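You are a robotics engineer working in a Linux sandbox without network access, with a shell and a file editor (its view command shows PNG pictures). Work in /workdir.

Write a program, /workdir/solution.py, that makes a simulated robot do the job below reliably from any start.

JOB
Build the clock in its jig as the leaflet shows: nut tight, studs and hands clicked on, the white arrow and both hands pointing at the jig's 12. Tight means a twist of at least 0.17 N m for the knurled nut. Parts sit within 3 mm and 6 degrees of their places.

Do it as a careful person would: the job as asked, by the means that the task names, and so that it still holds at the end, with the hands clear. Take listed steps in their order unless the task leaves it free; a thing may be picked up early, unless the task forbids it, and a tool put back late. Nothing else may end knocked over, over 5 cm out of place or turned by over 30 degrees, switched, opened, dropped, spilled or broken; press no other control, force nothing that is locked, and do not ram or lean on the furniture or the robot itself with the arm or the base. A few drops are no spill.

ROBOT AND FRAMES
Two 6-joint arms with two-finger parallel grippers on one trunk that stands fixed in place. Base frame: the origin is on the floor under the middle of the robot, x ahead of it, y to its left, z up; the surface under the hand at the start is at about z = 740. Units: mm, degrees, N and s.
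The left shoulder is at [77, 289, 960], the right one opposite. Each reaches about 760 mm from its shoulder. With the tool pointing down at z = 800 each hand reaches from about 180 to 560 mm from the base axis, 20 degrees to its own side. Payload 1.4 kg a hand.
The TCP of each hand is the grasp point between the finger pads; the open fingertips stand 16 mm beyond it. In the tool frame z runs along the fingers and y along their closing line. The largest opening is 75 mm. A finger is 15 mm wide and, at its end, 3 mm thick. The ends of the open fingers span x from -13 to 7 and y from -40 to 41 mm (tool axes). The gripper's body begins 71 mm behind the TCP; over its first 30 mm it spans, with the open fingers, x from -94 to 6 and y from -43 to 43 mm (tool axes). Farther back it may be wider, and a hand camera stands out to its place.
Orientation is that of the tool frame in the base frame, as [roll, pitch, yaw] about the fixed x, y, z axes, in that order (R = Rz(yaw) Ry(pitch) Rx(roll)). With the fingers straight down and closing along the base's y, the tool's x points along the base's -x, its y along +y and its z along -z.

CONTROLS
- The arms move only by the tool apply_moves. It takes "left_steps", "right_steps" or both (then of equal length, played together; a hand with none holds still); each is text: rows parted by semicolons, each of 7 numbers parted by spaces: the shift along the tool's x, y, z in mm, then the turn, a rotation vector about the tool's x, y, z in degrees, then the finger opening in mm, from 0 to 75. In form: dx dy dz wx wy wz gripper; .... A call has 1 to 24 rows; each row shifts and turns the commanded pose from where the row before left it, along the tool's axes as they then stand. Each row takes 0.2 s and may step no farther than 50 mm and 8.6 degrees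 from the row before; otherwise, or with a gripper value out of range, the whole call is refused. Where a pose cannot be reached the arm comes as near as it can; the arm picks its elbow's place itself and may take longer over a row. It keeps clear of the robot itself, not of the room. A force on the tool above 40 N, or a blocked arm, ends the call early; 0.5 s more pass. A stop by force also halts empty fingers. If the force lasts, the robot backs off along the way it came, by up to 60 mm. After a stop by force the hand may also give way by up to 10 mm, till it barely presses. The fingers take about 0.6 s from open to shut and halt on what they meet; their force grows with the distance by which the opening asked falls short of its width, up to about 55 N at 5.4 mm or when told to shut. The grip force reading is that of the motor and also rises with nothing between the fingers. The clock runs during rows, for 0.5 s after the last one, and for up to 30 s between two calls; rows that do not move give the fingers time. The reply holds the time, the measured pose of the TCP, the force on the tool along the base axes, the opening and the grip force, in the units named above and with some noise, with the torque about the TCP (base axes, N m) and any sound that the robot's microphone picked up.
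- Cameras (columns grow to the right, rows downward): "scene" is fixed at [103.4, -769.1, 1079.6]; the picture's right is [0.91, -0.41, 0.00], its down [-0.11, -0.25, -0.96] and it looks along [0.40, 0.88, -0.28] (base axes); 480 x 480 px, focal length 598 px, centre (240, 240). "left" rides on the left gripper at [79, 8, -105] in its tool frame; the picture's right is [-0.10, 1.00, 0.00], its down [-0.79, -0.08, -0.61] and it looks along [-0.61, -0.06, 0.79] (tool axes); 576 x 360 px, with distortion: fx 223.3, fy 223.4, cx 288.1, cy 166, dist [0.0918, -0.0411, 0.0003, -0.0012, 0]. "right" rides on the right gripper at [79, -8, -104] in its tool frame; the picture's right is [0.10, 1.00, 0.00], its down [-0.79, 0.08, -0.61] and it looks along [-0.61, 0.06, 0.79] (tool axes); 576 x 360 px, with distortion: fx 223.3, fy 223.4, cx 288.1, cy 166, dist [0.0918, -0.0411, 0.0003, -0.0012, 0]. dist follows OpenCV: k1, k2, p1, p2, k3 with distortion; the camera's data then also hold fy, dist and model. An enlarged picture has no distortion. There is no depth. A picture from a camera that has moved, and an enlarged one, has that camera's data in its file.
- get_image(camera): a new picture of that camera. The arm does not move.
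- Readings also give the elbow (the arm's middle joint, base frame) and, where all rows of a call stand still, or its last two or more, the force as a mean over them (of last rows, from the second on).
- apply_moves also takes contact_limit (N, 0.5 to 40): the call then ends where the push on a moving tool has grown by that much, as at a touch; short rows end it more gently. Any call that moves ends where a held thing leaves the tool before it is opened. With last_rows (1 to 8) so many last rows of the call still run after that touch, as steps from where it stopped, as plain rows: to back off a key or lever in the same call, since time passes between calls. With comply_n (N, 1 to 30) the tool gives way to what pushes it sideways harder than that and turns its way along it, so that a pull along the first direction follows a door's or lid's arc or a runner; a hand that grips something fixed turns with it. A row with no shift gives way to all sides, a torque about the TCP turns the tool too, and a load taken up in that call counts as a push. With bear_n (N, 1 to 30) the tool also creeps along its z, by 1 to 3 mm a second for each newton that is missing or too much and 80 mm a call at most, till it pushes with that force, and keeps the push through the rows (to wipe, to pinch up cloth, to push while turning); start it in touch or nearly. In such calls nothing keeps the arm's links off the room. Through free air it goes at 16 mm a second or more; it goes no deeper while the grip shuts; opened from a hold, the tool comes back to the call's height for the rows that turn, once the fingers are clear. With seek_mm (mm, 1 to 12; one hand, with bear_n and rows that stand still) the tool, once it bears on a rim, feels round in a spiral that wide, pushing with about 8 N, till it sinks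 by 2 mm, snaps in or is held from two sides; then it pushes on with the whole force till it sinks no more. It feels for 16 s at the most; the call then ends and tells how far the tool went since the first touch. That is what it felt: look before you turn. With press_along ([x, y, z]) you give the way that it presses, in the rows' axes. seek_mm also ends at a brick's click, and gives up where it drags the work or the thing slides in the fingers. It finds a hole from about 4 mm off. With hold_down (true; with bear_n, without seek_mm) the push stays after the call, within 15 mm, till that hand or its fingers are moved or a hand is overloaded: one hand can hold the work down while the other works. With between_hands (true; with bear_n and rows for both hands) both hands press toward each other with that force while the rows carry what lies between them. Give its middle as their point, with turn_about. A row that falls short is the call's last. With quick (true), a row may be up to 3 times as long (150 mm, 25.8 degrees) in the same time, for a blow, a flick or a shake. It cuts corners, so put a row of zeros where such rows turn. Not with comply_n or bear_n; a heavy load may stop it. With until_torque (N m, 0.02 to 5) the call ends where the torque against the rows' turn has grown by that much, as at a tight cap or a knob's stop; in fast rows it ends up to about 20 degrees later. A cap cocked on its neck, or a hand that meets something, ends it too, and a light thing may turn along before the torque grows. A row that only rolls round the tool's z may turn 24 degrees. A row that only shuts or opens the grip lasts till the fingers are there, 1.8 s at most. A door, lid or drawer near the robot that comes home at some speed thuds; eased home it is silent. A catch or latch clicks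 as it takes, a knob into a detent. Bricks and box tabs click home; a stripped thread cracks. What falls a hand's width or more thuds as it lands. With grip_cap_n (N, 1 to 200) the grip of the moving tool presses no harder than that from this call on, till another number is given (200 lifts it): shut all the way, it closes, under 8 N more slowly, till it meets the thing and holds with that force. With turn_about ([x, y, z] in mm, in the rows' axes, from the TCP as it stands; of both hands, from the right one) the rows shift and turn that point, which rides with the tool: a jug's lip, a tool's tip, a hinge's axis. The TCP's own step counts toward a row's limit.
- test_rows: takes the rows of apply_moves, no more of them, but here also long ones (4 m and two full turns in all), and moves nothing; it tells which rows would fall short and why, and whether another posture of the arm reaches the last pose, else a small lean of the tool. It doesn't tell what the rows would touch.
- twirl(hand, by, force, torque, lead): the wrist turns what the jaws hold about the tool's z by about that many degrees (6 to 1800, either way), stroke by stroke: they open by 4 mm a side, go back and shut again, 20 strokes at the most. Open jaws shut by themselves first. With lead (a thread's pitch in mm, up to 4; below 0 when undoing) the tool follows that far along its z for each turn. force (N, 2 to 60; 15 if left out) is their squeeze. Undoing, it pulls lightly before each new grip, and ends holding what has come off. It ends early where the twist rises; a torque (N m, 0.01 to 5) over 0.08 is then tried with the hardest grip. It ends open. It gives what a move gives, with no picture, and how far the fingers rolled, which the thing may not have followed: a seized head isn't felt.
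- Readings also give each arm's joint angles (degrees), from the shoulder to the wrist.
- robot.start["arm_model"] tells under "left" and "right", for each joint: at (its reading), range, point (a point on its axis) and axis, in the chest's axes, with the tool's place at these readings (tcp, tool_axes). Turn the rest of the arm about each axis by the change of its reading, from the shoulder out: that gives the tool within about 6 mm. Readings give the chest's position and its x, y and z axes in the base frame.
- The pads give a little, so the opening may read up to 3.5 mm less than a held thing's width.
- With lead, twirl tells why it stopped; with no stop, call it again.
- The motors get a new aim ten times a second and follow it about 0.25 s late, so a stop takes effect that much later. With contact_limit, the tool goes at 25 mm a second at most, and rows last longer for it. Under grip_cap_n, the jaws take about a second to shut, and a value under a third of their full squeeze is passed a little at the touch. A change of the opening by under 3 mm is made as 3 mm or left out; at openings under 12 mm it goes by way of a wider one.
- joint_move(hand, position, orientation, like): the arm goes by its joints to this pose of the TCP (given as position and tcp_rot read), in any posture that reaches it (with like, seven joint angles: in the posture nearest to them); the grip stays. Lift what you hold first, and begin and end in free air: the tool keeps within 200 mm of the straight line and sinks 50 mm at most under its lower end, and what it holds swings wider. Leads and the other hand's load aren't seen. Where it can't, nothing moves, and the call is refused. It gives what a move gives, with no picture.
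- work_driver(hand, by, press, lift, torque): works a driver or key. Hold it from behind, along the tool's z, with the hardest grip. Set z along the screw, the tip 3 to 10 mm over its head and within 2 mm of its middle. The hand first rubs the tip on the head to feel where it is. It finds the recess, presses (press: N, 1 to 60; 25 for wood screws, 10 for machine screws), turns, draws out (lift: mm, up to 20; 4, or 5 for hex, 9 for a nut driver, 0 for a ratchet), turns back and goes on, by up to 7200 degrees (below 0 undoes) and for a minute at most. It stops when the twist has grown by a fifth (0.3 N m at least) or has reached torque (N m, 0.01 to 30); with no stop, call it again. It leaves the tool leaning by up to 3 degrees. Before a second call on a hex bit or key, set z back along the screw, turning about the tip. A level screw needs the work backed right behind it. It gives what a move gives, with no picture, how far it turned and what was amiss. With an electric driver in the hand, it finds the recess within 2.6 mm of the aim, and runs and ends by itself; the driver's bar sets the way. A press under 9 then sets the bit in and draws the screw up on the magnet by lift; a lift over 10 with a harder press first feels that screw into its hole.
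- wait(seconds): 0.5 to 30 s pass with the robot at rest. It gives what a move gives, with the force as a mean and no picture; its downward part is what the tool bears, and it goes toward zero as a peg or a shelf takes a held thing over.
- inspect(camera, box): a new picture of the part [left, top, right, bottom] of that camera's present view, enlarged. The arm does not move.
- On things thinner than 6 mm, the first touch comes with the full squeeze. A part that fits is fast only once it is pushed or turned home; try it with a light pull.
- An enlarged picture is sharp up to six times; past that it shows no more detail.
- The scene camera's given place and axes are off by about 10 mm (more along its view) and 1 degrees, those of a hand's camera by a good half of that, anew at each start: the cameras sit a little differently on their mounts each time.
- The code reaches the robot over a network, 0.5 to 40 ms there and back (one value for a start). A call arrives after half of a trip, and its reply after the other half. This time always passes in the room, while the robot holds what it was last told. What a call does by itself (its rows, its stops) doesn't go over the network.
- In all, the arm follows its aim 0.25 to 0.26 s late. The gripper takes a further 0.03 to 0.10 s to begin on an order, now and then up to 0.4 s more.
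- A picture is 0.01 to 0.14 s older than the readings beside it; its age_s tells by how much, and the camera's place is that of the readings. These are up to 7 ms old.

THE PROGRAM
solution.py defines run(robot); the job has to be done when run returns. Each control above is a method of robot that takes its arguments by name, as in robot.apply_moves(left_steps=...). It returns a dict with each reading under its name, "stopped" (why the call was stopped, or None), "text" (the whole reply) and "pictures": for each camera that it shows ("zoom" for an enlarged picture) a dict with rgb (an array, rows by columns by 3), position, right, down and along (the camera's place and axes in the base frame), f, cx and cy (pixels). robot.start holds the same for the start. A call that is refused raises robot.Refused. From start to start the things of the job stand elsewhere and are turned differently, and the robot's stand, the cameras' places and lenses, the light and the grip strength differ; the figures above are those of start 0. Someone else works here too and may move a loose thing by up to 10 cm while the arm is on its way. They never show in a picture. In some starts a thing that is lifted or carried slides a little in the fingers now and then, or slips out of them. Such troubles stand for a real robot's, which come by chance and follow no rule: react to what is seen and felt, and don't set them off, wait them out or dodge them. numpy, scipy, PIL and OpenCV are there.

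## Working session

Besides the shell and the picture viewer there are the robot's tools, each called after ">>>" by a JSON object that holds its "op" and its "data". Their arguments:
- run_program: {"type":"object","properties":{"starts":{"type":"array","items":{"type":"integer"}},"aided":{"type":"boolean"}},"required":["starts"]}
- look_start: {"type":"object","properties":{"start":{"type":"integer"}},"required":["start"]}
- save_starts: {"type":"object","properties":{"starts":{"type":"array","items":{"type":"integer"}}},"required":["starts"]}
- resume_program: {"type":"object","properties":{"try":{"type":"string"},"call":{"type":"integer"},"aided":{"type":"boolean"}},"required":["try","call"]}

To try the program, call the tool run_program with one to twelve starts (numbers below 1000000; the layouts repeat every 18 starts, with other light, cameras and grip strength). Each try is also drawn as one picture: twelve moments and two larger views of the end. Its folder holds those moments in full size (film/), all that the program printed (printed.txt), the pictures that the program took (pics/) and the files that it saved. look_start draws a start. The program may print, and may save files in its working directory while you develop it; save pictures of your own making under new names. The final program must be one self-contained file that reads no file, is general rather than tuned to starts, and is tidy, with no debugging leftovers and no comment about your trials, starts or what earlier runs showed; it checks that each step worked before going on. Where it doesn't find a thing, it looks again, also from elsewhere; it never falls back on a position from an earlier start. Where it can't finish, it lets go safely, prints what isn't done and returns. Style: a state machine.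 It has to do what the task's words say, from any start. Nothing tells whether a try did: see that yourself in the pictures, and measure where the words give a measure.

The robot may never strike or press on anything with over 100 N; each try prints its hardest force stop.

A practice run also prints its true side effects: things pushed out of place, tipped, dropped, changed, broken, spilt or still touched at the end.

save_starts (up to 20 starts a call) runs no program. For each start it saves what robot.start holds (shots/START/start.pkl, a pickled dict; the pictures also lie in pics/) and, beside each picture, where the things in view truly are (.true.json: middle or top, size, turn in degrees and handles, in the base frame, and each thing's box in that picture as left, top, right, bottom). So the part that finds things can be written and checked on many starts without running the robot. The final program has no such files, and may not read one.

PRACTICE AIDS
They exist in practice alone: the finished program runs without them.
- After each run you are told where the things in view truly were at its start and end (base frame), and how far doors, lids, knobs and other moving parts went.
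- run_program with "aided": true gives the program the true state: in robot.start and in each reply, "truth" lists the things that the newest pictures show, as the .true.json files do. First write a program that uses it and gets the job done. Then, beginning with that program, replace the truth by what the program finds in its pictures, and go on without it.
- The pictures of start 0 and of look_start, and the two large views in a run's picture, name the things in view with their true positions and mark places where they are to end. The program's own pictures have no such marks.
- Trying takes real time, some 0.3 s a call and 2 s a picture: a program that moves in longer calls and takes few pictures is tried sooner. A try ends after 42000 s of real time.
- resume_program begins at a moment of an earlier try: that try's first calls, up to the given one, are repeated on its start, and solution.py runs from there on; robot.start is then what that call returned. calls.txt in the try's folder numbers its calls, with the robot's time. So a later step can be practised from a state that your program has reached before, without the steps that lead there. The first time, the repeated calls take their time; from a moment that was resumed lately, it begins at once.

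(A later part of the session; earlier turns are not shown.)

```bash
cd /workdir && cat src/job.py src/grip.py
```

```text
# ---------------------------------------------------------------- the state machine

class State(enum.Enum):
    """The steps in the leaflet's order; each value says what is undone as long as the step is."""
    SURVEY = 'the table is not surveyed'
    PARTS = 'the parts are not found'
    MOVEMENT = 'the movement is not in its nest'
    GASKET = 'the gasket is not on the shaft'
    FACE = 'the face is not on the shaft'
    ARROW = "the arrow does not point at the jig's 12"
    WASHER = 'the washer is not on the shaft'
    NUT = 'the nut is not on the thread'
    TIGHTEN = 'the nut is not tight'
    QUARTER_STUDS = 'not all quarter studs are clicked on'
    HOUR_STUDS = 'not all hour studs are clicked on'
    HOUR_HAND = 'the hour hand is not clicked on'
    MINUTE_HAND = 'the minute hand is not clicked on'
    CHECK = 'the finished clock has not passed its check'
    DONE = None


class Job:
    """Runs each state till it has seen that its step worked; after trouble it recovers and tries again."""

    TRIES = 5

    def __init__(self, robot):
        self.robot, self.cell = robot, Cell(robot)
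        self.fitter = Fitter(self.cell)
        self.state, self.seated = State.SURVEY, {}

    def run(self):
        order, failures = list(State), collections.Counter()
        while self.state is not State.DONE and failures[self.state] < self.TRIES:
            try:
                if failures[self.state]:
                    self.recover()
                getattr(self, self.state.name.lower())()
                self.state = order[order.index(self.state) + 1]
            except (Trouble, self.robot.Refused) as trouble:
                print(f'{self.state.name}: {trouble}.')
                failures[self.state] += 1
        self.withdraw()
        undone = [state.value for state in order[order.index(self.state):-1]]
        print(f"Not done: {'; '.join(undone)}." if undone else 'The clock is built.')

    def withdraw(self):
        """Lets go of whatever the hands hold and takes them clear of the work."""
        for arm in sorted(self.cell.arms, key=lambda arm: arm.pose()[2, 3]):
            try:
                arm.anchor()
                arm.load = None
                arm.set_opening(arm.gap + 12)
                arm.glide(over(arm.pose()))
                self.cell.park(arm)
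            except (Trouble, self.robot.Refused) as trouble:
                print(f'While withdrawing: {trouble}.')

    def recover(self):
        """Clears the hands and finds everything anew."""
        cell = self.cell
        self.withdraw()
        if self.state is not State.SURVEY:
            for arm, thing in ((cell.right, cell.tray), (cell.left, cell.jig)):
                thing.move(level(discover(cell, arm, thing.name, at(thing.pose), thing)[1].pose, TABLE))
            view_face(cell, cell.left)
            cell.things = [thing for thing in cell.things if not isinstance(thing, Part) or thing.seated]
            self.parts()

    def mount(self, kind, base, height):
        if kind not in self.seated:
            place = rz(yaw_of(self.cell.jig.pose) - yaw_of(base.pose)) @ shift(z=height)
            self.seated[kind] = self.fitter.install(kind, base, [place])

    def mount_studs(self, kind, hours):
        face = self.cell.face
        while empty := [hour for hour in hours if hour not in self.seated]:
            part = self.fitter.install(kind, face, [FACE_HOLES[hour] for hour in empty])
            self.seated[min(empty, key=lambda hour: apart(at(face.pose @ FACE_HOLES[hour]), at(part.pose)))] = part
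        self.make_fast()

    def clicked_parts(self):
        """The studs and hands on the clock, each with how it is seen to lie against its seat."""
        cell = self.cell
        steps = {part: None for part in cell.face.mounted if part.kind.snaps}
        for turn in SIDES:
            if unseen := [part for part, step in steps.items() if step is None]:
                cell.face_toward(cell.left, at(cell.face.pose), 260, turn, 10)
            for part in unseen:
                steps[part] = self.fitter.misfit(cell.left, part, cell.face, inverse(cell.face.pose) @ part.pose)
        return steps.items()

    def make_fast(self):
        """If a part has been heard to pop loose, presses the parts home again, the highest first."""
        face = self.cell.face

        def loose():
            return sum(part.kind.snaps for part in face.mounted) > self.cell.snaps()

        if loose():
            heights = {part: step[2] for part, step in self.clicked_parts() if step is not None}
            for part in sorted(heights, key=heights.get, reverse=True):
                if loose():
                    self.fitter.press_home(part, face)

    def face_in_jig(self):
        """The step from the face's place in the jig to where it is seen."""
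        cell = self.cell
        face = view_face(cell, cell.left)
        jig = cell.refit(cell.left, cell.jig, 20, range(-12, 13, 3))
        cell.face.move(level(face, cell.face.pose[2, 3]))
        return to_step(inverse(raised(jig, POST_TOP)) @ face)

    def survey(self):
        survey(self.cell)

    def parts(self):
        for _ in range(3):
            self.fitter.finder.search_missing(apply(self.cell.tray.pose, [160, -180, 0]), 8)

    def movement(self):
        self.mount(MOVEMENTS, self.cell.jig, PLATE_TOP)

    def gasket(self):
        self.mount(GASKETS, self.seated[MOVEMENTS], CASE_TOP)

    def face(self):
        cell, movement = self.cell, self.seated[MOVEMENTS]
        if apart(at(view_face(cell, cell.left)), at(cell.jig.pose)) > 8:
            FaceCarrier(cell, movement).transfer()
        step = self.face_in_jig()
        if np.abs(step[:3]).max() > 7 or lean_of(from_step(step)) > 2:
            raise Trouble('the face does not lie on the posts')
        cell.face.pose = level(cell.face.pose, TABLE + POST_TOP)
        movement.move(shift(*(at(cell.face.pose) - at(movement.pose))[:2]) @ movement.pose)
        cell.jig.mounted, cell.face.mounted = [cell.face], [movement]

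    def arrow(self):
        """Leaves the arrow a little short of the 12, as the nut draws the face along."""
        for _ in range(10):
            short = yaw_of(from_step(self.face_in_jig())) - 1
            if abs(short) < 1.3:
                return
            nudge_face(self.cell, -np.clip(1.1 * short + np.sign(short), -60, 60))
        if abs(self.face_in_jig()[5]) > 5:
            raise Trouble('the face does not turn to the 12')

    def washer(self):
        self.mount(WASHERS, self.cell.face, FACE_TOP)

    def nut(self):
        self.mount(NUTS, self.cell.face, FACE_TOP + 8)

    def tighten(self):
        for _ in range(10):
            driver = NutDriver(self.cell, self.seated[NUTS])
            if driver.screw():
                step = self.fitter.misfit(driver.arm, driver.nut, self.cell.face, NUT_SEAT)
                if step is None or step[2] < 2:
                    return
            self.arrow()
        raise Trouble('the nut does not get tight')

    def quarter_studs(self):
        self.mount_studs(QUARTER_STUDS, range(0, 12, 3))

    def hour_studs(self):
        self.mount_studs(HOUR_STUDS, [hour for hour in range(12) if hour % 3])

    def hour_hand(self):
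        self.mount(HOUR_HANDS, self.cell.face, 19)
        self.make_fast()

    def minute_hand(self):
        self.mount(MINUTE_HANDS, self.cell.face, 28)
        self.make_fast()

    def check(self):
        turn = self.face_in_jig()[5]
        if abs(turn) > 6:
            raise Trouble(State.ARROW.value)
        for part, step in self.clicked_parts():
            if step is None:
                raise Trouble(f'one {part.name} is not seen in its place')
            if part.kind.pointed and abs(turn + yaw_of(inverse(self.cell.face.pose) @ part.pose) + step[5]) > 6:
                raise Trouble(f'the {part.name} does not point at the 12')


def run(robot):
    Job(robot).run()


# ---------------------------------------------------------------- taking and leaving a part

SIDES = (0, 60, -60)         # from where a part is looked for that does not show


class Lost(Trouble):
    """The part is no longer between the fingers."""


class Grip:
    """One arm's hold on one part, from picking it up to letting it go."""

    def __init__(self, cell, part, grasp):
        self.cell, self.arm, self.part, self.kind = cell, grasp.arm, part, part.kind
        self.planned = self.taken = self.held = inverse(grasp.pose) @ grasp.rest.pose
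        self.askew, self.snaps, self.place = abs(self.planned[1, 2]) > 0.1, cell.snaps(), None

    def snapped(self):
        return self.cell.snaps() > self.snaps

    def look(self, guess, radius, spread, slide, turns=(SAME,)):
        """Finds the part near the guess; spread and turns go by its z and by the fingers' closing line as y."""
        twist = rz(bearing((inverse(guess) @ self.arm.pose())[:, 1]) - 90)
        shape = squashed_gasket(self.arm.gap, twist) if self.kind is GASKETS else self.kind.shape
        view = self.cell.look(self.arm, shape, guess, radius + 6, self.part)
        guesses = [guess @ twist @ turn @ inverse(twist) for turn in turns]
        return locate(view, shape, guesses, radius, spread, 3, slide, guess @ twist)

    def holding(self, give=4):
        return -give - 4 * self.askew < self.arm.gap - self.kind.width < 2 + 6 * self.askew

    def watch(self, radius=6):
        """Sees how the part sits between the fingers."""
        arm, kind = self.arm, self.kind
        if not self.holding():
            raise Lost(f'the {kind.name} is not between the fingers')
        guess = arm.pose() @ (self.taken if radius > 3 else self.held)
        spread = [2, 0.4, 2, 0.5, 3, 8 if kind.pointed else 0.1]
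        yaws = (0, -5, 5, -10, 10, -15, 15) if kind.pointed else (0,)
        match = self.look(guess, radius, spread, arm.camera(), map(rz, yaws))
        if radius > 3 and match.score < 0.55 and not kind.pointed:
            swung = self.look(guess, radius, spread, arm.camera(), map(ry, range(-90, 91, 10)))
            match = swung if swung.score > match.score + 0.15 else match
        if match.score > 0.4 * kind.plain and match.seen > 0.15:
            self.held = inverse(arm.pose()) @ match.pose
        self.part.pose = arm.pose() @ self.held

    def follow(self, pose, radius):
        """Sees where the part lies now, and shifts the pose of the tool along with it."""
        match = self.look(self.part.pose, radius, [radius / 2, radius / 2, 1.3, 0.3, 0.3, 1], SAME)
        if match.seen < 0.3:
            return pose
        if match.score < 0.4 * self.kind.plain or match.weakest < 0.15:
            raise Trouble(f'the {self.kind.name} has moved')
        moved = shift(*at(match.pose) - at(self.part.pose))
        self.part.pose = moved @ self.part.pose
        return moved @ pose

    def pick(self):
        arm, part, kind = self.arm, self.part, self.kind
        pose = part.pose @ inverse(self.planned)
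        to_floor = abs(lowest(pose, TIP) - lowest(part.pose, kind.shape.corners)) < 1
        if to_floor and kind.low > 0 and apart(at(arm.arc_over(pose, 6)), at(pose)) > 4.5:
            pose, to_floor = raised(pose, 1), False
        arm.set_opening(kind.opening)
        self.cell.go(arm, over(pose))
        arm.reach(over(pose, 22), tries=1)
        pose = self.follow(pose, 8)
        for _ in range(3):
            arm.reach(arm.arc_over(pose, 6 * to_floor), 1.5, 3 if to_floor else 1.5, 6)
            before, pose = pose, self.follow(pose, 4)
            if np.linalg.norm(at(pose) - at(before)) < 2:
                break
        if to_floor:
            arm.lower(pose[2, 3] - 3)
        arm.shut(kind.squeeze)
        if not self.holding(2.4 if kind in STUDS else 4):
            raise Lost(f'the fingers missed the {kind.name}')
        self.held = self.taken = shift(*(at(inverse(arm.pose()) @ part.pose) - at(self.planned)) * [1, 0, 1]) @ self.planned
        arm.load = part
        arm.glide(over(pose), 7)
        part.pose = arm.pose() @ self.held

    def placing(self, grasp, place):
        """The tool's pose that puts the part, as it is now held, to this place: upright if the arm allows."""
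        swing = to_step(self.planned @ inverse(self.held))
        for share in (1, 0.75) if self.kind.pointed and grasp.rest.base else (1, 0.6, 0.3, 0):
            if grasp.rest.base and abs(swing[4]) > 25:
                break
            pose = grasp.pose @ from_step(share * swing)
            pose = shift(*apply(place, self.kind.foot) - apply(pose @ self.held, self.kind.foot)) @ pose
            sunk = lowest(place, self.kind.body) - min(lowest(pose @ self.held, self.kind.body), lowest(pose, TIP))
            pose = raised(pose, 0 if grasp.rest.base else sunk)
            if share == 0 or all(self.cell.free(self.arm, raised(pose, height), self.arm.gap, 0)
                                 for height in (2.5, self.kind.entry + 12)):
                return pose
        raise Trouble(f'the {self.kind.name} has turned too far between the fingers')

    def lay(self, grasp):
        """Sets the part down on a flat top."""
        self.cell.go(self.arm, over(grasp.pose))
        self.watch()
        pose = self.placing(grasp, grasp.rest.pose)
        self.arm.reach(self.arm.arc_over(pose, 8), 2, 3, 2)
        self.arm.lower(pose[2, 3] - 2)

    def work_in(self, goal):
        """Wiggles the part down as far as it goes, unless it stands on the tip of the shaft; tells whether it is on."""
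        arm, kind, before = self.arm, self.kind, np.inf
        height = arm.pose()[2, 3] - goal[2, 3]
        if kind.slides and height > kind.entry - 2.5:
            return False
        while height < before - 2.5:
            before = height
            arm.settle(raised(goal, max(height - 8, -3)), swings=6)
            if arm.pose()[2, 3] - goal[2, 3] > max(before - 2.5, kind.home - 1.5):
                arm.stir(raised(goal, before - 1), 3, 3)
            height = arm.pose()[2, 3] - goal[2, 3]
            if kind.slides and apart(at(arm.pose()), at(goal)) > 6:
                return False
            if height < kind.home:
                return True
        return kind.slides and height < kind.entry - 5

    def seen_against(self, base):
        """The held part's pose as seen against the place that it was aimed at."""
        self.watch(2)
        return inverse(self.cell.refit(self.arm, base) @ self.place) @ self.part.pose

    def feel_in(self, goal, base):
        """Stirs a part that has landed near its hole or pin; tells whether it is then seen to be on."""
        arm, kind = self.arm, self.kind
        stirs, side = (1, 2.5) if kind in STUDS else (4, 1.2)
        for left in range(stirs, -1, -1):
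            seen = self.seen_against(base)
            off = np.hypot(*apply(seen, kind.foot)[:2])
            if self.snapped() or off < min(4.5, 2 * (kind.home - seen[2, 3])):
                return self.snapped() or not kind.pointed or abs(yaw_of(seen)) < 2.5
            if off > (5 if kind in STUDS or seen[2, 3] < kind.entry - 6 else 2.3) or not left:
                return False
            arm.stir(raised(goal, max(arm.pose()[2, 3] - goal[2, 3], 3)), 2.7, side)

    def play(self, face):
        """How far the tip of the shaft is seen to lean off the middle of the face."""
        guess = face @ shift(z=PLATE_TOP - POST_TOP - 1)
        view = self.cell.look(self.arm, SPINDLE, guess, 0, self.cell.face.mounted[0])
        match = locate(view, SPINDLE, [guess], 2.5, [1, 1, 0.5, 0.1, 0.1, 0.1])
        return shift(*at(inverse(guess) @ match.pose)[:2]) if match.score > 0.5 and match.seen > 0.15 else SAME

    def land(self, grasp, goal, place):
        """Takes aim from above the last goal and lowers the part onto its place; returns the new goal."""
        arm, kind, lead = self.arm, self.kind, 4 * self.kind.slides
        arm.reach(raised(goal, kind.entry + 11 + 3 * (kind in HANDS)), tries=1)
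        self.watch()
        frame = self.cell.refit(arm, grasp.rest.base)
        self.place = self.play(frame) @ place if kind in HANDS else place
        goal = self.placing(grasp, frame @ self.place)
        arm.reach(arm.arc_over(raised(goal, kind.entry - lead), 7 + lead), 0.8, 3, 2)
        arm.lower(goal[2, 3] + kind.entry - (3 if kind is MOVEMENTS else 5 if kind in HANDS else 7))
        return goal

    def take_off(self, goal):
        pose = self.arm.pose()
        self.arm.glide(raised(pose, max(goal[2, 3] + self.kind.entry - pose[2, 3], 0) + 8), 5)

    def touch_off(self, grasp, goal, place):
        """Stands a stud on its peg beside the hole; returns the hole's place as the camera would judge it."""
        base = grasp.rest.base
        goal = self.land(grasp, goal, shift(*-7 * unit(at(place)[:2])) @ place)
        excess = np.clip(self.seen_against(base)[2, 3] + self.kind.foot[2], -6, 6)
        ray = unit(at(self.part.pose) - at(self.arm.camera())) @ base.pose[:3, :3]
        doubt = ray * ray[2] + 0.2 * UP
        self.take_off(goal)
        return shift(*doubt * excess / doubt[2]) @ place

    def insert(self, grasp):
        """Brings the part into its hole or onto the shaft, by eye and then by feel."""
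        kind, base = self.kind, grasp.rest.base
        goal, place = grasp.pose, inverse(base.pose) @ grasp.rest.pose
        self.cell.go(self.arm, raised(goal, kind.entry + 25))
        doubtful = kind in STUDS and (self.part.balked or goal[2, 0] > 0.4)     # the camera looks along the peg
        for attempt, nearer in enumerate((0, 1.5, -1.5, 0, 3, -3, 1.5, -1.5, 0)[:3 if doubtful else None]):
            if kind in STUDS and attempt == (0 if doubtful else 3):
                place = self.touch_off(grasp, goal, place)
            aside = nearer * kind.slides * unit((inverse(base.pose) @ goal)[:2, 0])
            goal = self.land(grasp, goal, shift(*aside) @ place)
            if self.feel_in(goal, base) if kind.snaps else self.work_in(goal):
                return goal
            self.take_off(goal)
        raise Trouble(f'the {kind.name} does not find its place on the {base.name}')

    def press(self, goal, most):
        """Pushes ever harder till the part is heard to snap, or slides away."""
        for force in range(7, most + 1, 4):
            if not self.snapped() and (force == 7 or apart(at(self.arm.pose()), at(goal)) < 5.5):
                self.arm.settle(goal, (0, 0, -force), 3)
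        self.arm.glide(goal)

    def release(self):
        arm = self.arm
        arm.relax()
        if arm.load:
            self.part.pose, arm.load = arm.pose() @ self.held, None
        arm.set_opening(self.kind.opening)

    def let_go(self):
        self.release()
        self.arm.glide(over(self.arm.pose()), 7)

    def put_down(self):
        """Lets go; a part that was lifted has then come down on what lies below it."""
        part, lifted = self.part, self.arm.load
        self.let_go()
        fall = lowest(part.pose, part.shape.corners) - self.cell.support([part.middle()])[0]
        if lifted and fall > 0:
            part.pose = raised(part.pose, -fall)

    def press_again(self, base, place):
        """Takes hold of a part that is at its place on the base, and presses it home."""
        arm, hold = self.arm, place @ inverse(self.planned)
        arm.set_opening(self.kind.opening)
        self.cell.go(arm, over(base.pose @ hold))
        arm.reach(raised(base.pose @ hold, 22), tries=1)
        goal = self.cell.refit(arm, base) @ hold
        arm.reach(raised(goal, 2))
        arm.shut(self.kind.squeeze)
        if self.holding(2.4):
            self.press(goal, 31)
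        self.let_go()

    def unhook(self, goal):
        """Lifts a ring that hangs on the shoulder of the thread and lets it slide down anew."""
        arm, shoulder = self.arm, raised(goal, self.kind.entry + THREAD_TOP - PIN_TOP)
        arm.reach(raised(shoulder, -5))
        arm.set_opening(0, grip_cap_n=self.kind.squeeze)
        found = self.holding()
        if found:
            arm.settle(raised(shoulder, 6))
        self.let_go()
        return found


class Fitter:
    """Brings loose parts to their seats, one grasp at a time, and looks at the outcome of each."""

    def __init__(self, cell):
        self.cell, self.finder, self.planner = cell, Finder(cell), Planner(cell)

    def loose(self, kind):
        return [part for part in self.finder.parts(kind) if not part.seated]

    def check_tray(self):
        cell, middle = self.cell, apply(self.cell.tray.pose, TRAY.middle)
        cell.face_toward(cell.nearer(middle), middle, 330)
        cell.refit(cell.nearer(middle), cell.tray, 15)

    def look_for(self, kind, near, most=30):
        count = len(self.loose(kind))
        self.finder.search([kind], near, lambda: len(self.loose(kind)) > count, most)

    def misfit(self, arm, part, base, place, turns=()):
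        """How the part lies against its place on the base, as a step; None if no side shows it there."""
        guess = self.cell.refit(arm, base) @ place
        view = self.cell.look(arm, part.shape, guess, 12, part)
        axes = shift(*at(guess)) @ rz(bearing(at(guess) - at(view.eye)))
        spread = [1.5, 1.5, 2, 1.5, 1.5, 4] if part.kind.pointed else [0.1, 0.7, 2, 0.1, 0.1, 4]
        match = best_of(fit(view, part.shape, raised(guess, height) @ rz(yaw), spread, belief=raised(axes, height))
                        for height in (0, 2, -2, 4) for yaw in ((0, -5, 5) if part.kind.pointed else (0,)))
        if match.score > 0.4 * part.kind.plain:
            return to_step(inverse(guess) @ match.pose)
        if not turns:
            return None
        self.cell.face_toward(arm, at(guess), 230, turns[0], 10)
        return self.misfit(arm, part, base, place, turns[1:])

    def agreed_misfit(self, arm, part, base, place):
        """The misfit on which two sides agree, as a stud that stands beside its hole looks right from one."""
        steps = []
        for turn in reversed(SIDES):
            self.cell.face_toward(arm, at(base.pose @ place), 230, turn, 10)
            if (step := self.misfit(arm, part, base, place)) is not None:
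                for other in steps:
                    if np.linalg.norm((step - other)[:3]) < 3.5:
                        return (step + other) / 2
                steps.append(step)
        return None

    def slide_home(self, grip, base, place, goal):
        """Frees a part that hangs on the shaft; tells whether it is seen to be home."""
        for _ in range(7):
            if grip.kind.is_home(self.misfit(grip.arm, grip.part, base, place)):
                return True
            if not (grip.kind.slides and grip.unhook(goal)):
                break
        return grip.kind.is_home(self.misfit(grip.arm, grip.part, base, place, SIDES))

    def snap_home(self, grip, base, place, grasp):
        """Presses a part again till it is heard to snap, a stud from other sides too; tells whether it is home."""
        part = grip.part
        for attempt in range(4):
            if grip.snapped():
                return True
            where = grasp.arm, part, base, place
            step = self.agreed_misfit(*where) if part.kind in STUDS else self.misfit(*where, SIDES)
            if step is None or attempt == 3:
                break
            part.pose = base.pose @ place
            grasp = self.press_home(part, base, None if attempt and part.kind in STUDS else grasp) or grasp
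        return part.kind.is_home(step)

    def press_home(self, part, base, grasp=None):
        """Presses once more on a part in its seat, with this grasp or else a new one, which it returns."""
        for grasp in [grasp] if grasp else self.planner.route(part, [Rest(part.pose, base)])[-1:]:
            self.planner.mishaps.append(grasp.pose)
            Grip(self.cell, part, grasp).press_again(base, inverse(base.pose) @ part.pose)
        return grasp

    def seat(self, grip, leave):
        """Puts the held part into its seat, lets go, and makes sure that it is home."""
        part, base = grip.part, leave.rest.base
        place = inverse(base.pose) @ leave.rest.pose
        goal = grip.insert(leave)
        if part.kind.snaps:
            grip.press(goal, 23)
        grip.let_go()
        if self.snap_home(grip, base, place, leave) if part.kind.snaps else self.slide_home(grip, base, place, goal):
            part.pose, part.seated, part.score = base.pose @ place, True, 1.0
            base.mounted.append(part)
        part.balked = not part.seated

    def transfer(self, part, take, leave):
        """One grasp: takes the part from where it lies and leaves it at the next rest."""
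        grip = Grip(self.cell, part, take)
        try:
            grip.pick()
            if leave.rest.base is None:
                grip.lay(leave)
            elif leave.rest.base is self.cell.tray:
                grip.insert(leave)
            else:
                return self.seat(grip, leave)
        except Trouble as trouble:
            print(f'Trying again: {trouble}.')
            self.planner.mishaps += [take.pose, leave.pose] if take.arm.load else [take.pose]
            if take.arm.load and grip.holding():
                take.arm.glide(over(take.arm.pose()), 7)
                grip.lay(take)
            if isinstance(trouble, Displaced):
                raise
        grip.put_down()

    def choose(self, kind, near):
        """The most promising loose part of this kind."""
        if not self.loose(kind):
            self.look_for(kind, near)
        if not self.loose(kind):
            raise Trouble(f'no loose {kind.name} is to be seen')
        return max(self.loose(kind), key=lambda part: part.score - lean_of(part.pose) / 300)

    def next_grasp(self, part, goals):
        """Plans the next grasp, and looks closely whether the part lies as the plan takes it to."""
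        for _ in range(3):
            route, expected = self.planner.route(part, goals), part.pose
            if len(route) > 2:      # a stray part may lie where this one is to be laid down
                self.finder.search_missing(at(route[1].rest.pose), 1)
            if not self.finder.examine(route[0].arm if route else self.cell.nearer(part.middle()), part):
                return []
            if alike(part.kind, part.pose, expected):
                break
        return self.planner.route(part, goals)[:2]

    def install(self, kind, base, places):
        """Seats one part of this kind at one of the places on the base, and returns it."""
        part = self.choose(kind, at(self.cell.tray.pose))
        for _ in range(14):
            grasps = self.next_grasp(part, [Rest(base.pose @ place, base) for place in places])
            if grasps:
                self.transfer(part, *grasps)
                if part.seated:
                    return part
            else:
                part.score -= 0.5
                if part not in self.cell.things:
                    self.check_tray()
                    self.look_for(kind, part.middle(), 3)
                part = self.choose(kind, part.middle())
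        raise Trouble(f'no grasp brings the {kind.name} to its place')


def alike(kind, pose, other):
    """Whether two sightings of a part agree on how it lies."""
    return np.abs(pose - other)[:3, [0, 2] if kind.pointed else [2]].max() < 0.3
```

```bash
cd /workdir && cat src/arm.py src/cell.py
```

```text
# ---------------------------------------------------------------- arms

JOINT_RANGE = np.array([[-140, -80, 30, -86, -86, -116], [140, 112, 170, 86, 86, 116]], float)
SPARE = np.array([1.5, 1.5, 6, 1.5, 1.5, 1.5])               # beyond that range, for corrections
STIFFNESS = np.radians([80, 80, 80, 15, 10, 10])            # N m for each degree off the aim
FRICTION = np.array([0.3, 1.1, 0.8, 0.75, 0.5, 0.5])        # degrees by which a joint trails its aim
DITHER = np.array([0.9, 2.4, 2.2, 2.6, 2.0, 1.8])           # a swing that frees each joint
FLEX = np.array([0, 0.04, 0.08, 0.3, 0.6, 0])               # degrees of sag for each N m
PLAY = np.array([0, 0, 0, 0.12, 0.07, 0])
STRIDE = np.array([6, 6, 6, 6, 6, 7.5])                     # degrees in a row, on the way
TUCKED = np.array([12, 92, 70, 0])                          # the middle joints of an arm that is drawn in
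SHOULDER = np.eye(6)[1]
TOOL = shift(44, 0, 166.3)
# How far a reading may be off: joint offsets, the camera's mount, the shift and lean of the foot.
ERROR_SPREAD = np.array([1, 1, 1, 3, 3, 3, 5, 5, 5, 0.6, 0.6, 0.6, 8, 8, 8, 0.6, 1])


def links(joints):
    """The frames of the six joints and of the tool, from the arm's foot."""
    a, b, c, d, e, f = joints
    steps = [rz(a), shift(20) @ ry(b), shift(z=264) @ ry(c), shift(-60, 0, 245) @ ry(d),
             shift(z=74) @ rx(e), rz(f), TOOL]
    return np.array(list(itertools.accumulate(steps, np.matmul)))


def joint_axes(frames):
    return frames[range(6), :3, [2, 1, 1, 1, 0, 2]]


def joints_for(tools, least_elbow=15):
    """The joints that bring the tool to each of these poses, or as near as the stretched arm gets."""
    x, y, z = np.moveaxis(tools[..., :3, 3] - tools[..., :3, :3] @ at(TOOL), -1, 0)
    swing = np.arctan2(y, x)
    first, second, third = np.moveaxis(tools[..., :3, :3], (-2, -1), (0, 1))
    out, across = np.cos(swing) * first + np.sin(swing) * second, np.cos(swing) * second - np.sin(swing) * first
    pitch = np.arctan2(out[2], third[2]) % (2 * np.pi)
    flange = np.cos(pitch) * out - np.sin(pitch) * third
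    ahead, above = np.hypot(x, y) - 20 - 74 * np.sin(pitch), z - 74 * np.cos(pitch)
    upper, fore, crook = 264, np.hypot(60, 245), np.arctan2(60, 245)
    bend = np.arccos(np.clip((ahead ** 2 + above ** 2 - upper ** 2 - fore ** 2) / (2 * upper * fore), -1, 1))
    bend = np.maximum(bend, np.radians(least_elbow) - crook)
    shoulder = np.arctan2(ahead, above) - np.arctan2(fore * np.sin(bend), upper + fore * np.cos(bend))
    return np.degrees(np.stack([swing, shoulder, bend + crook, pitch - shoulder - bend - crook,
                                -np.arcsin(np.clip(across[2], -1, 1)), np.arctan2(-flange[1], flange[0])], axis=-1))


def sag(joints):
    """How far the arm's own weight bends each joint beyond its motor."""
    frames = links(joints)
    places = frames[:, :3, 3]
    masses = np.array([0, 1.4, 1.0, 0.45, 1.1, 0])[:, None]
    middles = (places[:-1] + places[1:]) / 2
    middles[3:5] = places[3:5] + [[50], [70]] * frames[3:5, :3, 2]
    beyond = np.cumsum(np.c_[masses * middles, masses][::-1], axis=0)[::-1]
    levers, axes = beyond[:, :3] - beyond[:, 3:] * places[:6], joint_axes(frames)
    torques = 9.81e-3 * (levers[:, 0] * axes[:, 1] - levers[:, 1] * axes[:, 0])
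    return FLEX * torques + PLAY * np.tanh(torques / 0.05)


def room(joints):
    """Degrees left to the nearest end of a joint."""
    return np.minimum(joints - JOINT_RANGE[0], JOINT_RANGE[1] - joints).min(axis=-1)


class Arm:
    """One arm: its readings, the aim of its motors, and the errors found in its readings."""

    def __init__(self, robot, side):
        self.robot, self.side = robot, side
        self.outward = 1 if side == 'left' else -1
        self.foot = shift(60, 300 * self.outward, 960)
        self.errors, self.load, self.snaps = np.zeros(len(ERROR_SPREAD)), None, 0
        self.take(robot.start)
        self.aim, self.opening, self.bias, self.gain = self.joints, OPEN, np.zeros(6), 0.7
        self.lens = robot.start['pictures'][side]
        self.mount = inverse(self.as_read(self.joints)) @ camera_pose(self.lens)
        self.offsets = 0.01 * np.eye(6, 7)

    def take(self, reply):
        pose = shift(*reply[self.side + '_position'])
        pose[:3, :3] = Rotation.from_euler('xyz', reply[self.side + '_tcp_rot'], degrees=True).as_matrix()
        self.joints = joints_for(inverse(self.foot) @ pose)
        self.gap = reply[self.side + '_finger_gap']
        self.force = np.array(reply.get(self.side + '_mean force', reply[self.side + '_wrist_force']))
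        self.torque = np.array(reply[self.side + '_wrist_torque'])
        self.listen(reply)

    def heed(self, picture):
        """Takes the pose from a picture, less its steady offset against the readings (by least squares)."""
        tool = camera_pose(picture) @ inverse(self.mount)
        terms = np.c_[tool[:3, :3], np.eye(3)]
        self.offsets += terms.T @ np.c_[terms, at(self.as_read(self.joints)) - at(tool)]
        offset = terms @ np.linalg.solve(self.offsets[:, :6], self.offsets[:, 6])
        self.joints = joints_for(inverse(self.foot) @ shift(*offset) @ tool)

    def listen(self, reply):
        """Counts the parts that are heard to snap in, less those that pop out again."""
        self.snaps += reply.get('text', '').count('snap') - reply.get('text', '').count('pop')
        return reply

    def as_read(self, joints):
        return self.foot @ links(joints)[-1]

    def true_foot(self):
        return self.foot @ from_step([*self.errors[12:], 0])

    def true_mount(self):
        return self.mount @ from_step(self.errors[6:12])

    def pose(self, joints=None):
        """Where the tool truly is at these readings."""
        joints = self.joints if joints is None else joints
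        return self.true_foot() @ links(joints + self.errors[:6] + sag(joints))[-1]

    def camera(self, joints=None):
        return self.pose(joints) @ self.true_mount()

    def solve_roughly(self, poses):
        elbow = JOINT_RANGE[0, 2] - SPARE[2] + self.errors[2]
        return joints_for(inverse(self.true_foot()) @ poses, elbow) - self.errors[:6]

    def solve(self, pose):
        """The readings at which the tool truly has this pose."""
        joints = self.solve_roughly(pose)
        return joints - sag(joints)

    def look(self, point=None, width=None, masked=True):
        """A picture of about that many mm round the point; without a point, the whole view."""
        size = np.array(self.lens['rgb'].shape[1::-1], float)
        middle = half = size / 2
        if point is not None:
            local = apply(inverse(self.camera()), point)
            flat = local[:2] / max(local[2], 10)
            square = min(flat @ flat, 1.5)
            flat *= 1 + self.lens['dist'][0] * square + self.lens['dist'][1] * square ** 2
            half = size / 2 * np.clip(self.lens['f'] * width / max(local[2], 10) / size[1], 1 / 6, 1)
            middle = np.clip(self.lens['f'] * flat + [self.lens['cx'], self.lens['cy']], half, size - half)
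        box = [round(float(edge)) for edge in (*(middle - half), *(middle + half))]
        picture = self.listen(self.robot.inspect(camera=self.side, box=box))['pictures']['zoom']
        self.heed(picture)
        view = View(self, picture)
        if masked:
            view.cover(gripper(round(self.gap)), view.tool, 2 + view.focal / 300)
        return view

    def rows(self, path):
        """The rows that take the aim through these joints."""
        rows, start = [], self.aim
        for end in path:
            for count in itertools.count(1 + int(np.abs(end - start).max() / 8)):
                poses = [self.as_read(joints) for joints in np.linspace(start, end, count + 1)]
                steps = np.array([to_step(inverse(a) @ b) for a, b in zip(poses, poses[1:])])
                if (np.linalg.norm(steps.reshape(-1, 2, 3), axis=2) < [40, 8]).all():
                    break
            rows += [' '.join(f'{value:.4f}' for value in (*step, self.opening)) for step in steps]
            start = end
        return rows

    def trunk_room(self, joints, gap):
        own = [apply(self.as_read(joints), gripper(round(gap)).cloud), apply(self.foot @ links(joints)[3], WRIST.cloud)]
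        return TRUNK.distance(np.vstack(own)).min()

    def off_trunk(self, joints):
        """These joints, or else near ones that the robot does not refuse for coming too close to its trunk."""
        room_at = functools.partial(self.trunk_room, gap=max(self.gap, self.opening))
        for _ in range(10):
            if room_at(joints) > 5.5:
                break
            tool = links(joints)[-1]
            joints = max(joints_for(shift(2) @ tool), joints_for(raised(tool, 2)), key=room_at)
        return joints

    def send(self, path, **options):
        path = np.clip([self.off_trunk(joints) for joints in path], JOINT_RANGE[0] - SPARE, JOINT_RANGE[1] + SPARE)
        rows = self.rows(path)
        for first in range(0, len(rows), 24):
            steps = {self.side + '_steps': '; '.join(rows[first:first + 24])}
            reply = self.robot.apply_moves(**steps, **options)
            self.take(reply)
            if reply['stopped'] or 'out of reach' in reply['text']:
                self.anchor()
                raise Trouble(f"the {self.side} arm was stopped: {reply['stopped'] or 'out of reach'}")
        self.aim = np.array(path[-1])

    def anchor(self):
        """Sets the aim of the motors to where the arm is, so that it is known again."""
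        self.aim = self.joints
        pose = self.as_read(self.aim)
        angles = Rotation.from_matrix(pose[:3, :3]).as_euler('xyz', degrees=True)
        try:
            self.take(self.robot.joint_move(hand=self.side, position=at(pose).tolist(), orientation=angles.tolist()))
        except self.robot.Refused:
            pass

    def jacobian(self, joints):
        """The shift of the fingertips for each degree of each joint."""
        frames = links(joints + self.errors[:6])
        return np.radians(np.cross(joint_axes(frames), apply(frames[-1], [0, 0, 16]) - frames[:6, :3, 3]))

    def lean(self, joints, force):
        """How far the aim must lie beyond the joints for the fingertips to push with this force."""
        return np.degrees(self.jacobian(joints)) @ force / 1000 / STIFFNESS

    def swing(self, joints):
        """A swing of all joints beyond their friction that hardly moves the fingertips."""
        signs = np.array([(1, *rest) for rest in itertools.product(BOTH, repeat=5)])
        shifts = signs * (DITHER - FRICTION) @ self.jacobian(joints)
        return DITHER * signs[np.linalg.norm(shifts, axis=1).argmin()]

    def set_opening(self, opening, **options):
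        self.opening = float(np.clip(opening, 0, OPEN))
        self.send([self.aim] * 3, **options)

    def shut(self, squeeze):
        """Closes the fingers slowly till they touch, and only then squeezes."""
        for force in (7, squeeze):
            self.set_opening(0, grip_cap_n=force)

    def relax(self):
        """Stops pushing."""
        self.send([self.joints + self.bias])

    def way(self, pose, floor, tuck):
        """A path to the pose that keeps the gripper above the floor and draws the arm in by a share."""
        goal = self.solve(pose)
        path = []
        for share in np.linspace(0, 1, 2 + int(np.abs((goal - self.aim) / STRIDE).max() + 6 * tuck)):
            joints = self.aim + share * (goal - self.aim)
            joints[1:5] += tuck * np.sin(np.pi * share) * (TUCKED - joints[1:5])
            between = self.pose(joints)
            short = floor - lowest(between, gripper(OPEN).corners)
            path.append(self.solve(raised(between, short)) if short > 0 else joints)
        return path + [goal]

    def travel(self, path):
        self.send(path + path[-1:])
        self.anchor()
        self.bias, self.gain = np.zeros(6), 0.7

    def glide(self, pose, step=10):
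        """Goes along a straight line, by that many mm a row."""
        start = self.pose(self.aim - self.bias)
        whole = to_step(inverse(start) @ pose)
        shares = np.linspace(0, 1, 2 + int(np.linalg.norm(whole) / step))[1:]
        self.send([self.solve(start @ from_step(share * whole)) + self.bias for share in shares])

    def learn(self, pose):
        """Takes a share of this miss into the bias; the share shrinks as the misses average out."""
        miss = self.solve(pose) - self.joints
        self.bias = self.bias + self.gain * miss / max(1, np.abs(miss).max() / 2.5)
        self.gain = max(0.3, self.gain / (1 + self.gain))

    def settle(self, pose, force=(0, 0, 0), swings=9):
        """Goes straight to a near pose in fading swings, which leave each joint amid its friction."""
        start, goal = self.aim, self.solve(pose) + self.bias
        swing = self.swing(goal)
        goal = goal + self.lean(goal, force)
        lead = int(np.linalg.norm(to_step(inverse(self.as_read(start)) @ self.as_read(goal))) / 6)
        self.send([start + (goal - start) * min(1, (i + lead + 1) / (lead + 1))
                   + swing * (-1) ** i * min(1, 1 - i / swings) for i in range(-lead, swings + 1)])

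    def reach(self, pose, level=1.0, upright=1.5, tries=4):
        """Settles at the pose till the readings agree with it within these distances."""
        bias = self.bias
        for _ in range(tries):
            self.settle(pose)
            self.learn(pose)
            miss = apply(self.pose(), TIP[0]) - apply(pose, TIP[0])
            if np.hypot(*miss[:2]) < level and abs(miss[2]) < upright:
                return
            if blocked := np.linalg.norm(self.force) > 9:
                break
        if blocked or (tries > 2 and np.linalg.norm(miss) > 4.5):   # not friction, but something in the way
            self.bias = bias
            self.settle(pose)

    def arc_over(self, pose, height):
        """The pose that high over this one from which the shoulder alone lowers the tool into it."""
        joints = self.solve(pose)
        return self.pose(joints + SHOULDER * height / self.jacobian(joints)[1, 2])

    def lower(self, height):
        """Sinks to that height, or onto what is in the way, while all joints but the shoulder stick."""
        turn = (height - self.pose()[2, 3]) / self.jacobian(self.joints)[1, 2]
        turn += (self.joints + self.bias + FRICTION - self.aim)[1]
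        self.send([self.aim + SHOULDER * part for part in np.linspace(0, turn, 2 + int(abs(turn) / 0.5))[1:]])

    def stir(self, pose, down, side, turns=3):
        """Pushes down at the pose while a fading push goes round and round it."""
        goal = self.solve(pose) + self.bias
        swing, count = self.swing(goal), 7 * turns
        self.send([goal + self.lean(goal, apply(rz(360 / 7 * i), [side * (1 - (i / count) ** 2), 0, -down]))
                   + 0.6 * swing * (-1) ** i * (i < count) for i in range(count + 1)])


# ---------------------------------------------------------------- the table and what stands on it

CARRY = TABLE + 105         # above everything that stands on the table

Landmark = collections.namedtuple('Landmark', 'shape height yaws')
LANDMARKS = {
    'tray': Landmark(TRAY, 0, range(-44, 45, 4)),
    'jig': Landmark(JIG, 0, range(0, 360, 6)),
    'face': Landmark(FACE, STAND_TOP, range(0, 30, 5)),
    'stand': Landmark(STAND, 0, range(-90, 90, 4)),
    'leaflet': Landmark(LEAFLET, 0, range(-24, 25, 3)),
}


class Displaced(Trouble):
    """A big thing is not where it was last seen."""


class Thing:
    """Something on the table, where it was last seen, and what is mounted on it."""

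    def __init__(self, name, shape, pose):
        self.name, self.shape, self.pose, self.mounted = name, shape, pose, []
        self.score = 1.0        # how well it was made out

    def move(self, pose):
        for thing in self.mounted:
            thing.move(pose @ inverse(self.pose) @ thing.pose)
        self.pose = pose

    def distance(self, points):
        return self.shape.distance(apply(inverse(self.pose), points))

    def studs(self):
        return [thing for thing in self.mounted if thing.shape in (QUARTER_STUD, HOUR_STUD)]

    def figure(self):
        """Its shape together with the studs on it, as they hide its holes."""
        studs = [(round(stud.shape.corners[0, 0]), *at(inverse(self.pose) @ stud.pose)[:2].round(1))
                 for stud in self.studs()]
        return studded_face(*studs) if studs else self.shape


class Cell:
    """Both arms and the things between which they move."""

    def __init__(self, robot):
        self.left, self.right = self.arms = [Arm(robot, side) for side in ('left', 'right')]
        self.calibration = Calibration(self.arms)
        self.things = []
        self.tray = self.jig = self.face = self.stand = self.leaflet = None

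    def snaps(self):
        return sum(arm.snaps for arm in self.arms)

    def nearer(self, point):
        return self.left if point[1] > 20 else self.right

    def support(self, points):
        """The height of the top on which a loose part would lie at each point."""
        heights = np.full(len(points), TABLE)
        for thing in (self.tray, self.jig, self.face, self.stand, *self.jig.mounted):
            local = apply(inverse(thing.pose), points)
            for solid in (solid for solid in thing.shape.solids if solid not in SHAFT):
                local[:, 2] = top = solid.corners[-1, 2]
                heights = np.maximum(heights, (solid.distance(local) < 0.01) * (thing.pose[2, 3] + top))
        return heights

    def clearance(self, shape, pose, but=()):
        """The least distance between this shape and anything else."""
        points = apply(pose, shape.cloud)
        least = points[:, 2].min() - TABLE
        for thing in self.things:
            near = np.linalg.norm(points - apply(thing.pose, thing.shape.middle), axis=1) < thing.shape.radius + 30
            if near.any() and thing not in but:
                inside = shape.distance(apply(inverse(pose) @ thing.pose, thing.shape.cloud)).min()
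                least = min(least, min(inside, thing.distance(points[near]).min()) - 15 * (thing is self.leaflet))
        return least

    def clear(self, arm, joints, gap, margin, but=()):
        """Whether the arm at these joints has that much room round the gripper."""
        return (arm.trunk_room(joints, gap) > 7 and arm.outward * joints[0] > -72
                and self.clearance(gripper(round(gap)), arm.pose(joints), [*but, arm.load]) >= margin
                and self.clearance(WRIST, arm.true_foot() @ links(joints + arm.errors[:6])[3]) >= 12)

    def free(self, arm, pose, gap, margin, but=()):
        joints = arm.solve(pose)
        return room(joints) >= 0 and self.clear(arm, joints, gap, margin, but)

    def take_to(self, arm, pose, floor=CARRY):
        for tuck in (0, 0.3, 0.6, 1):
            path = arm.way(pose, floor, tuck)
            if all(self.clear(arm, joints, arm.gap, 8) for joints in path[1:-2]):
                break
        arm.travel(self.lowered(arm, path) if arm.load else path)

    def lowered(self, arm, path):
        """The path brought down near what lies below it, so that a part that slips out does not fall far."""
        held, poses = inverse(arm.pose()) @ arm.load.pose, [arm.pose(joints) for joints in path]

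        def roomy(pose):
            return self.free(arm, pose, arm.gap, 30) and self.clearance(arm.load.shape, pose @ held, [arm.load]) >= 25

        drops = np.array([10 * len(list(itertools.takewhile(roomy, (raised(pose, -d) for d in range(10, 121, 10)))))
                          for pose in poses])
        drops = np.min([drops, np.roll(drops, 1), np.roll(drops, -1)], axis=0)
        return path[:1] + [arm.solve(raised(pose, -drop)) for pose, drop in zip(poses, drops)][1:-2] + path[-2:]

    def park(self, arm):
        rest = shift(230, 470 * arm.outward, 990) @ pointing(45 * arm.outward, 0)
        if np.linalg.norm(at(arm.pose()) - at(rest)) > 60:
            self.take_to(arm, rest, CARRY + 20)

    def go(self, arm, pose, floor=CARRY):
        """Takes this arm to the pose, once the other one is out of its way."""
        self.park(self.right if arm is self.left else self.left)
        self.take_to(arm, pose, floor)

    def viewpoint(self, arm, point, distance, turn=0, tilt=0, roll=0):
        """A pose in which the camera faces the point, as nearly as it can from the given side."""
        straight, nearer = bearing(point - at(arm.foot)), np.array([[max(point[0] - 80, 148), *point[1:]]])
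        ranges = range(-120, 121, 15), range(-55, 51, 5), range((distance - 210) // 40 * -40, 241, 40)
        changes = sorted(itertools.product(*ranges), key=lambda by: abs(by[0]) / 2 + abs(by[1]) + max(by[2] / 4, -by[2]))
        for more_turn, more_tilt, farther in changes:
            axes = pointing(straight + turn + more_turn, tilt + more_tilt) @ rx(roll)
            pose = shift(*point) @ axes @ shift(*(np.array([0.4, 0, -0.92]) * (distance + farther) - at(arm.mount)))
            if (pose[2, 3] > CARRY and room(arm.solve_roughly(pose)) > 0
                    and not TRUNK.hides(nearer, at(pose @ arm.mount)).any() and self.free(arm, pose, OPEN, 20)):
                return pose
        raise Trouble(f'the {arm.side} camera has no view of {np.round(point)}')

    def face_toward(self, arm, point, *side):
        arm.opening = OPEN
        self.go(arm, self.viewpoint(arm, point, *side))

    def look(self, arm, shape, pose, margin, but=None):
        """A picture of this shape's place that knows which other things stand in front of it."""
        view = arm.look(apply(pose, shape.middle), 2 * (shape.radius + margin))
        others = [thing for thing in self.things if not but or thing not in (but, *but.studs())]
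        for thing in others + [Thing('trunk', TRUNK, shift(8))]:
            local = inverse(thing.pose)
            points, eye = apply(local @ pose, shape.cloud), apply(local, at(view.eye))
            view.screens += [(solid, thing.pose) for solid in thing.shape.solids if solid.hides(points, eye, 0.6).any()]
        return view

    def refit(self, arm, thing, radius=8, yaws=(0,)):
        """Where a big thing stands as this arm sees it now, which cancels what is left of its errors."""
        if thing.shape is MOVEMENT:     # it has little play in its nest, whose edges look much like its own
            place = inverse(self.jig.pose) @ thing.pose
            guess = self.refit(arm, self.jig) @ place
            view = self.look(arm, MOVEMENT, guess, 10, thing)
            return locate(view, MOVEMENT, [guess], 3, [1, 1, 0.1, 0.05, 0.05, 2]).pose
        for _ in range(2):
            view = self.look(arm, thing.shape, thing.pose, radius - 0.1 * thing.shape.radius, thing)
            match = locate(view, thing.figure(), [thing.pose @ rz(yaw) for yaw in yaws], radius, [4, 4, 3, 1, 1, 2], 2)
            if match.score > 0.42 and match.seen > 0.2:
                thing.move(level(match.pose, thing.pose[2, 3]))
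                return match.pose
        raise Displaced(f'the {thing.name} is not where it was')


# ---------------------------------------------------------------- survey

def sight_fingers(cell, arm):
    """Finds how the camera sits on its mount from a picture of the open fingers."""
    arm.opening = OPEN
    for x, y in ((330, 330), (380, 150), (300, 430)):
        cell.go(arm, shift(x, y * arm.outward, CARRY + 50) @ pointing(0, 0))
        view = arm.look(apply(arm.pose(), [7, 0, 0]), 85, masked=False)
        guesses = [shift(*view.eye[:3, 2] * depth) @ view.tool for depth in range(-27, 28, 3)]
        match = locate(view, OPEN_FINGERS, guesses, 20, ERROR_SPREAD[6:12], slide=view.eye)
        if match.score > 0.7:
            return cell.calibration.add(view, None, match)
    raise Trouble(f'the {arm.side} camera does not make out its fingers')


def discover(cell, arm, name, near, but=None):
    """Looks over the table, from one place after another, till the landmark shows."""
    shape, height, yaws = LANDMARKS[name]
    wide = shape in (LEAFLET, STAND)
    spread = [20, 20, 3, 0.5, 0.5, 5] if wide else [20, 20, 15, 4, 4, 5]
    for x, y, turn in ((0, 0, 0), (-60, -130, 20), (-60, 130, -20), (90, 0, 50), (0, -300, 0), (0, 300, 0)):
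        spot = shift(near[0] + x, near[1] + y, TABLE + height)
        cell.face_toward(arm, at(spot), 430, turn, 20 * (shape is LEAFLET))
        view = cell.look(arm, shape, spot, 1000, but)
        match = locate(view, shape, [spot @ rz(yaw) for yaw in yaws], 200, spread, 10)
        view = cell.look(arm, shape, match.pose, 10, but)
        match = best_of(fit(view, shape, match.pose @ rz(yaw), spread, (12, 10, 8, 6, 4, 3, 2, 2))
                        for yaw in range(0, 360, 90 if shape is JIG else 360))
        if match.score > (0.45 if shape is LEAFLET else 0.55) and match.seen > (0.28 if wide or but else 0.6):
            return view, match
    raise Trouble(f'the {name} is nowhere to be seen')


def add_landmark(cell, arm, name, near):
    view, match = discover(cell, arm, name, near)
    thing = Thing(name, LANDMARKS[name].shape, level(match.pose, TABLE + LANDMARKS[name].height))
    cell.things.append(thing)
    if thing.shape not in (LEAFLET, STAND):
        cell.calibration.add(view, thing, match)
    return thing


def sight(cell, arm, thing, *sides):
    """More pictures of a landmark, to calibrate the arm by; each side is distance, turn, tilt and roll."""
    for side in sides:
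        middle = apply(thing.pose, thing.shape.middle / 2)
        cell.face_toward(arm, middle, *side)
        view = arm.look(middle, 250)
        match = locate(view, thing.shape, [thing.pose @ rz(yaw) for yaw in (0, -4, -2, 2, 4)], 45, [10, 10, 10, 3, 3, 3])
        match = fit(view, thing.shape, match.pose, [10, 10, 10, 3, 3, 3])
        if match.score > 0.55 and match.seen > 0.5:
            cell.calibration.add(view, thing, match)


def survey(cell):
    """Finds the landmarks, working outward from the jig, and calibrates both arms on them."""
    left, right = cell.arms
    cell.things, cell.calibration = [], Calibration(cell.arms)
    for arm in cell.arms:
        arm.anchor()
    sight_fingers(cell, left)
    cell.jig = add_landmark(cell, left, 'jig', at(left.foot) + [440, -110, 0])
    sight(cell, left, cell.jig, (330, 40, 10))
    cell.face = add_landmark(cell, left, 'face', at(cell.jig.pose) + [-40, 320, 0])
    cell.leaflet = add_landmark(cell, left, 'leaflet', at(cell.jig.pose) + [200, 0, 0])
    sight(cell, left, cell.face, (230, 80, 0, 10), (280, -30, -15, -10), (220, -70, 25))
    cell.stand = add_landmark(cell, left, 'stand', at(cell.face.pose))
    sight(cell, left, cell.jig, (230, -90, 5, 10), (220, -20, 30, -10), (300, 10, -15), (230, 90, 15))
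    cell.tray = add_landmark(cell, left, 'tray', at(cell.jig.pose) + [-100, -280, 0])
    sight(cell, left, cell.tray, (240, 60, 10), (240, -50, 20))
    sight_fingers(cell, right)
    view, match = discover(cell, right, 'tray', at(cell.tray.pose), cell.tray)
    cell.calibration.add(view, cell.tray, match)
    sight(cell, right, cell.tray, (300, 50, 10), (230, 100, 5, 10), (260, 20, -20, -10), (220, -30, 25), (230, -95, 10))
    sight(cell, right, cell.jig, (260, -40, 20), (260, 40, 20))
    for arm in cell.arms:
        if cell.calibration.agreeing(arm) < 6:
            raise Trouble(f'the pictures of the {arm.side} camera do not agree')
```

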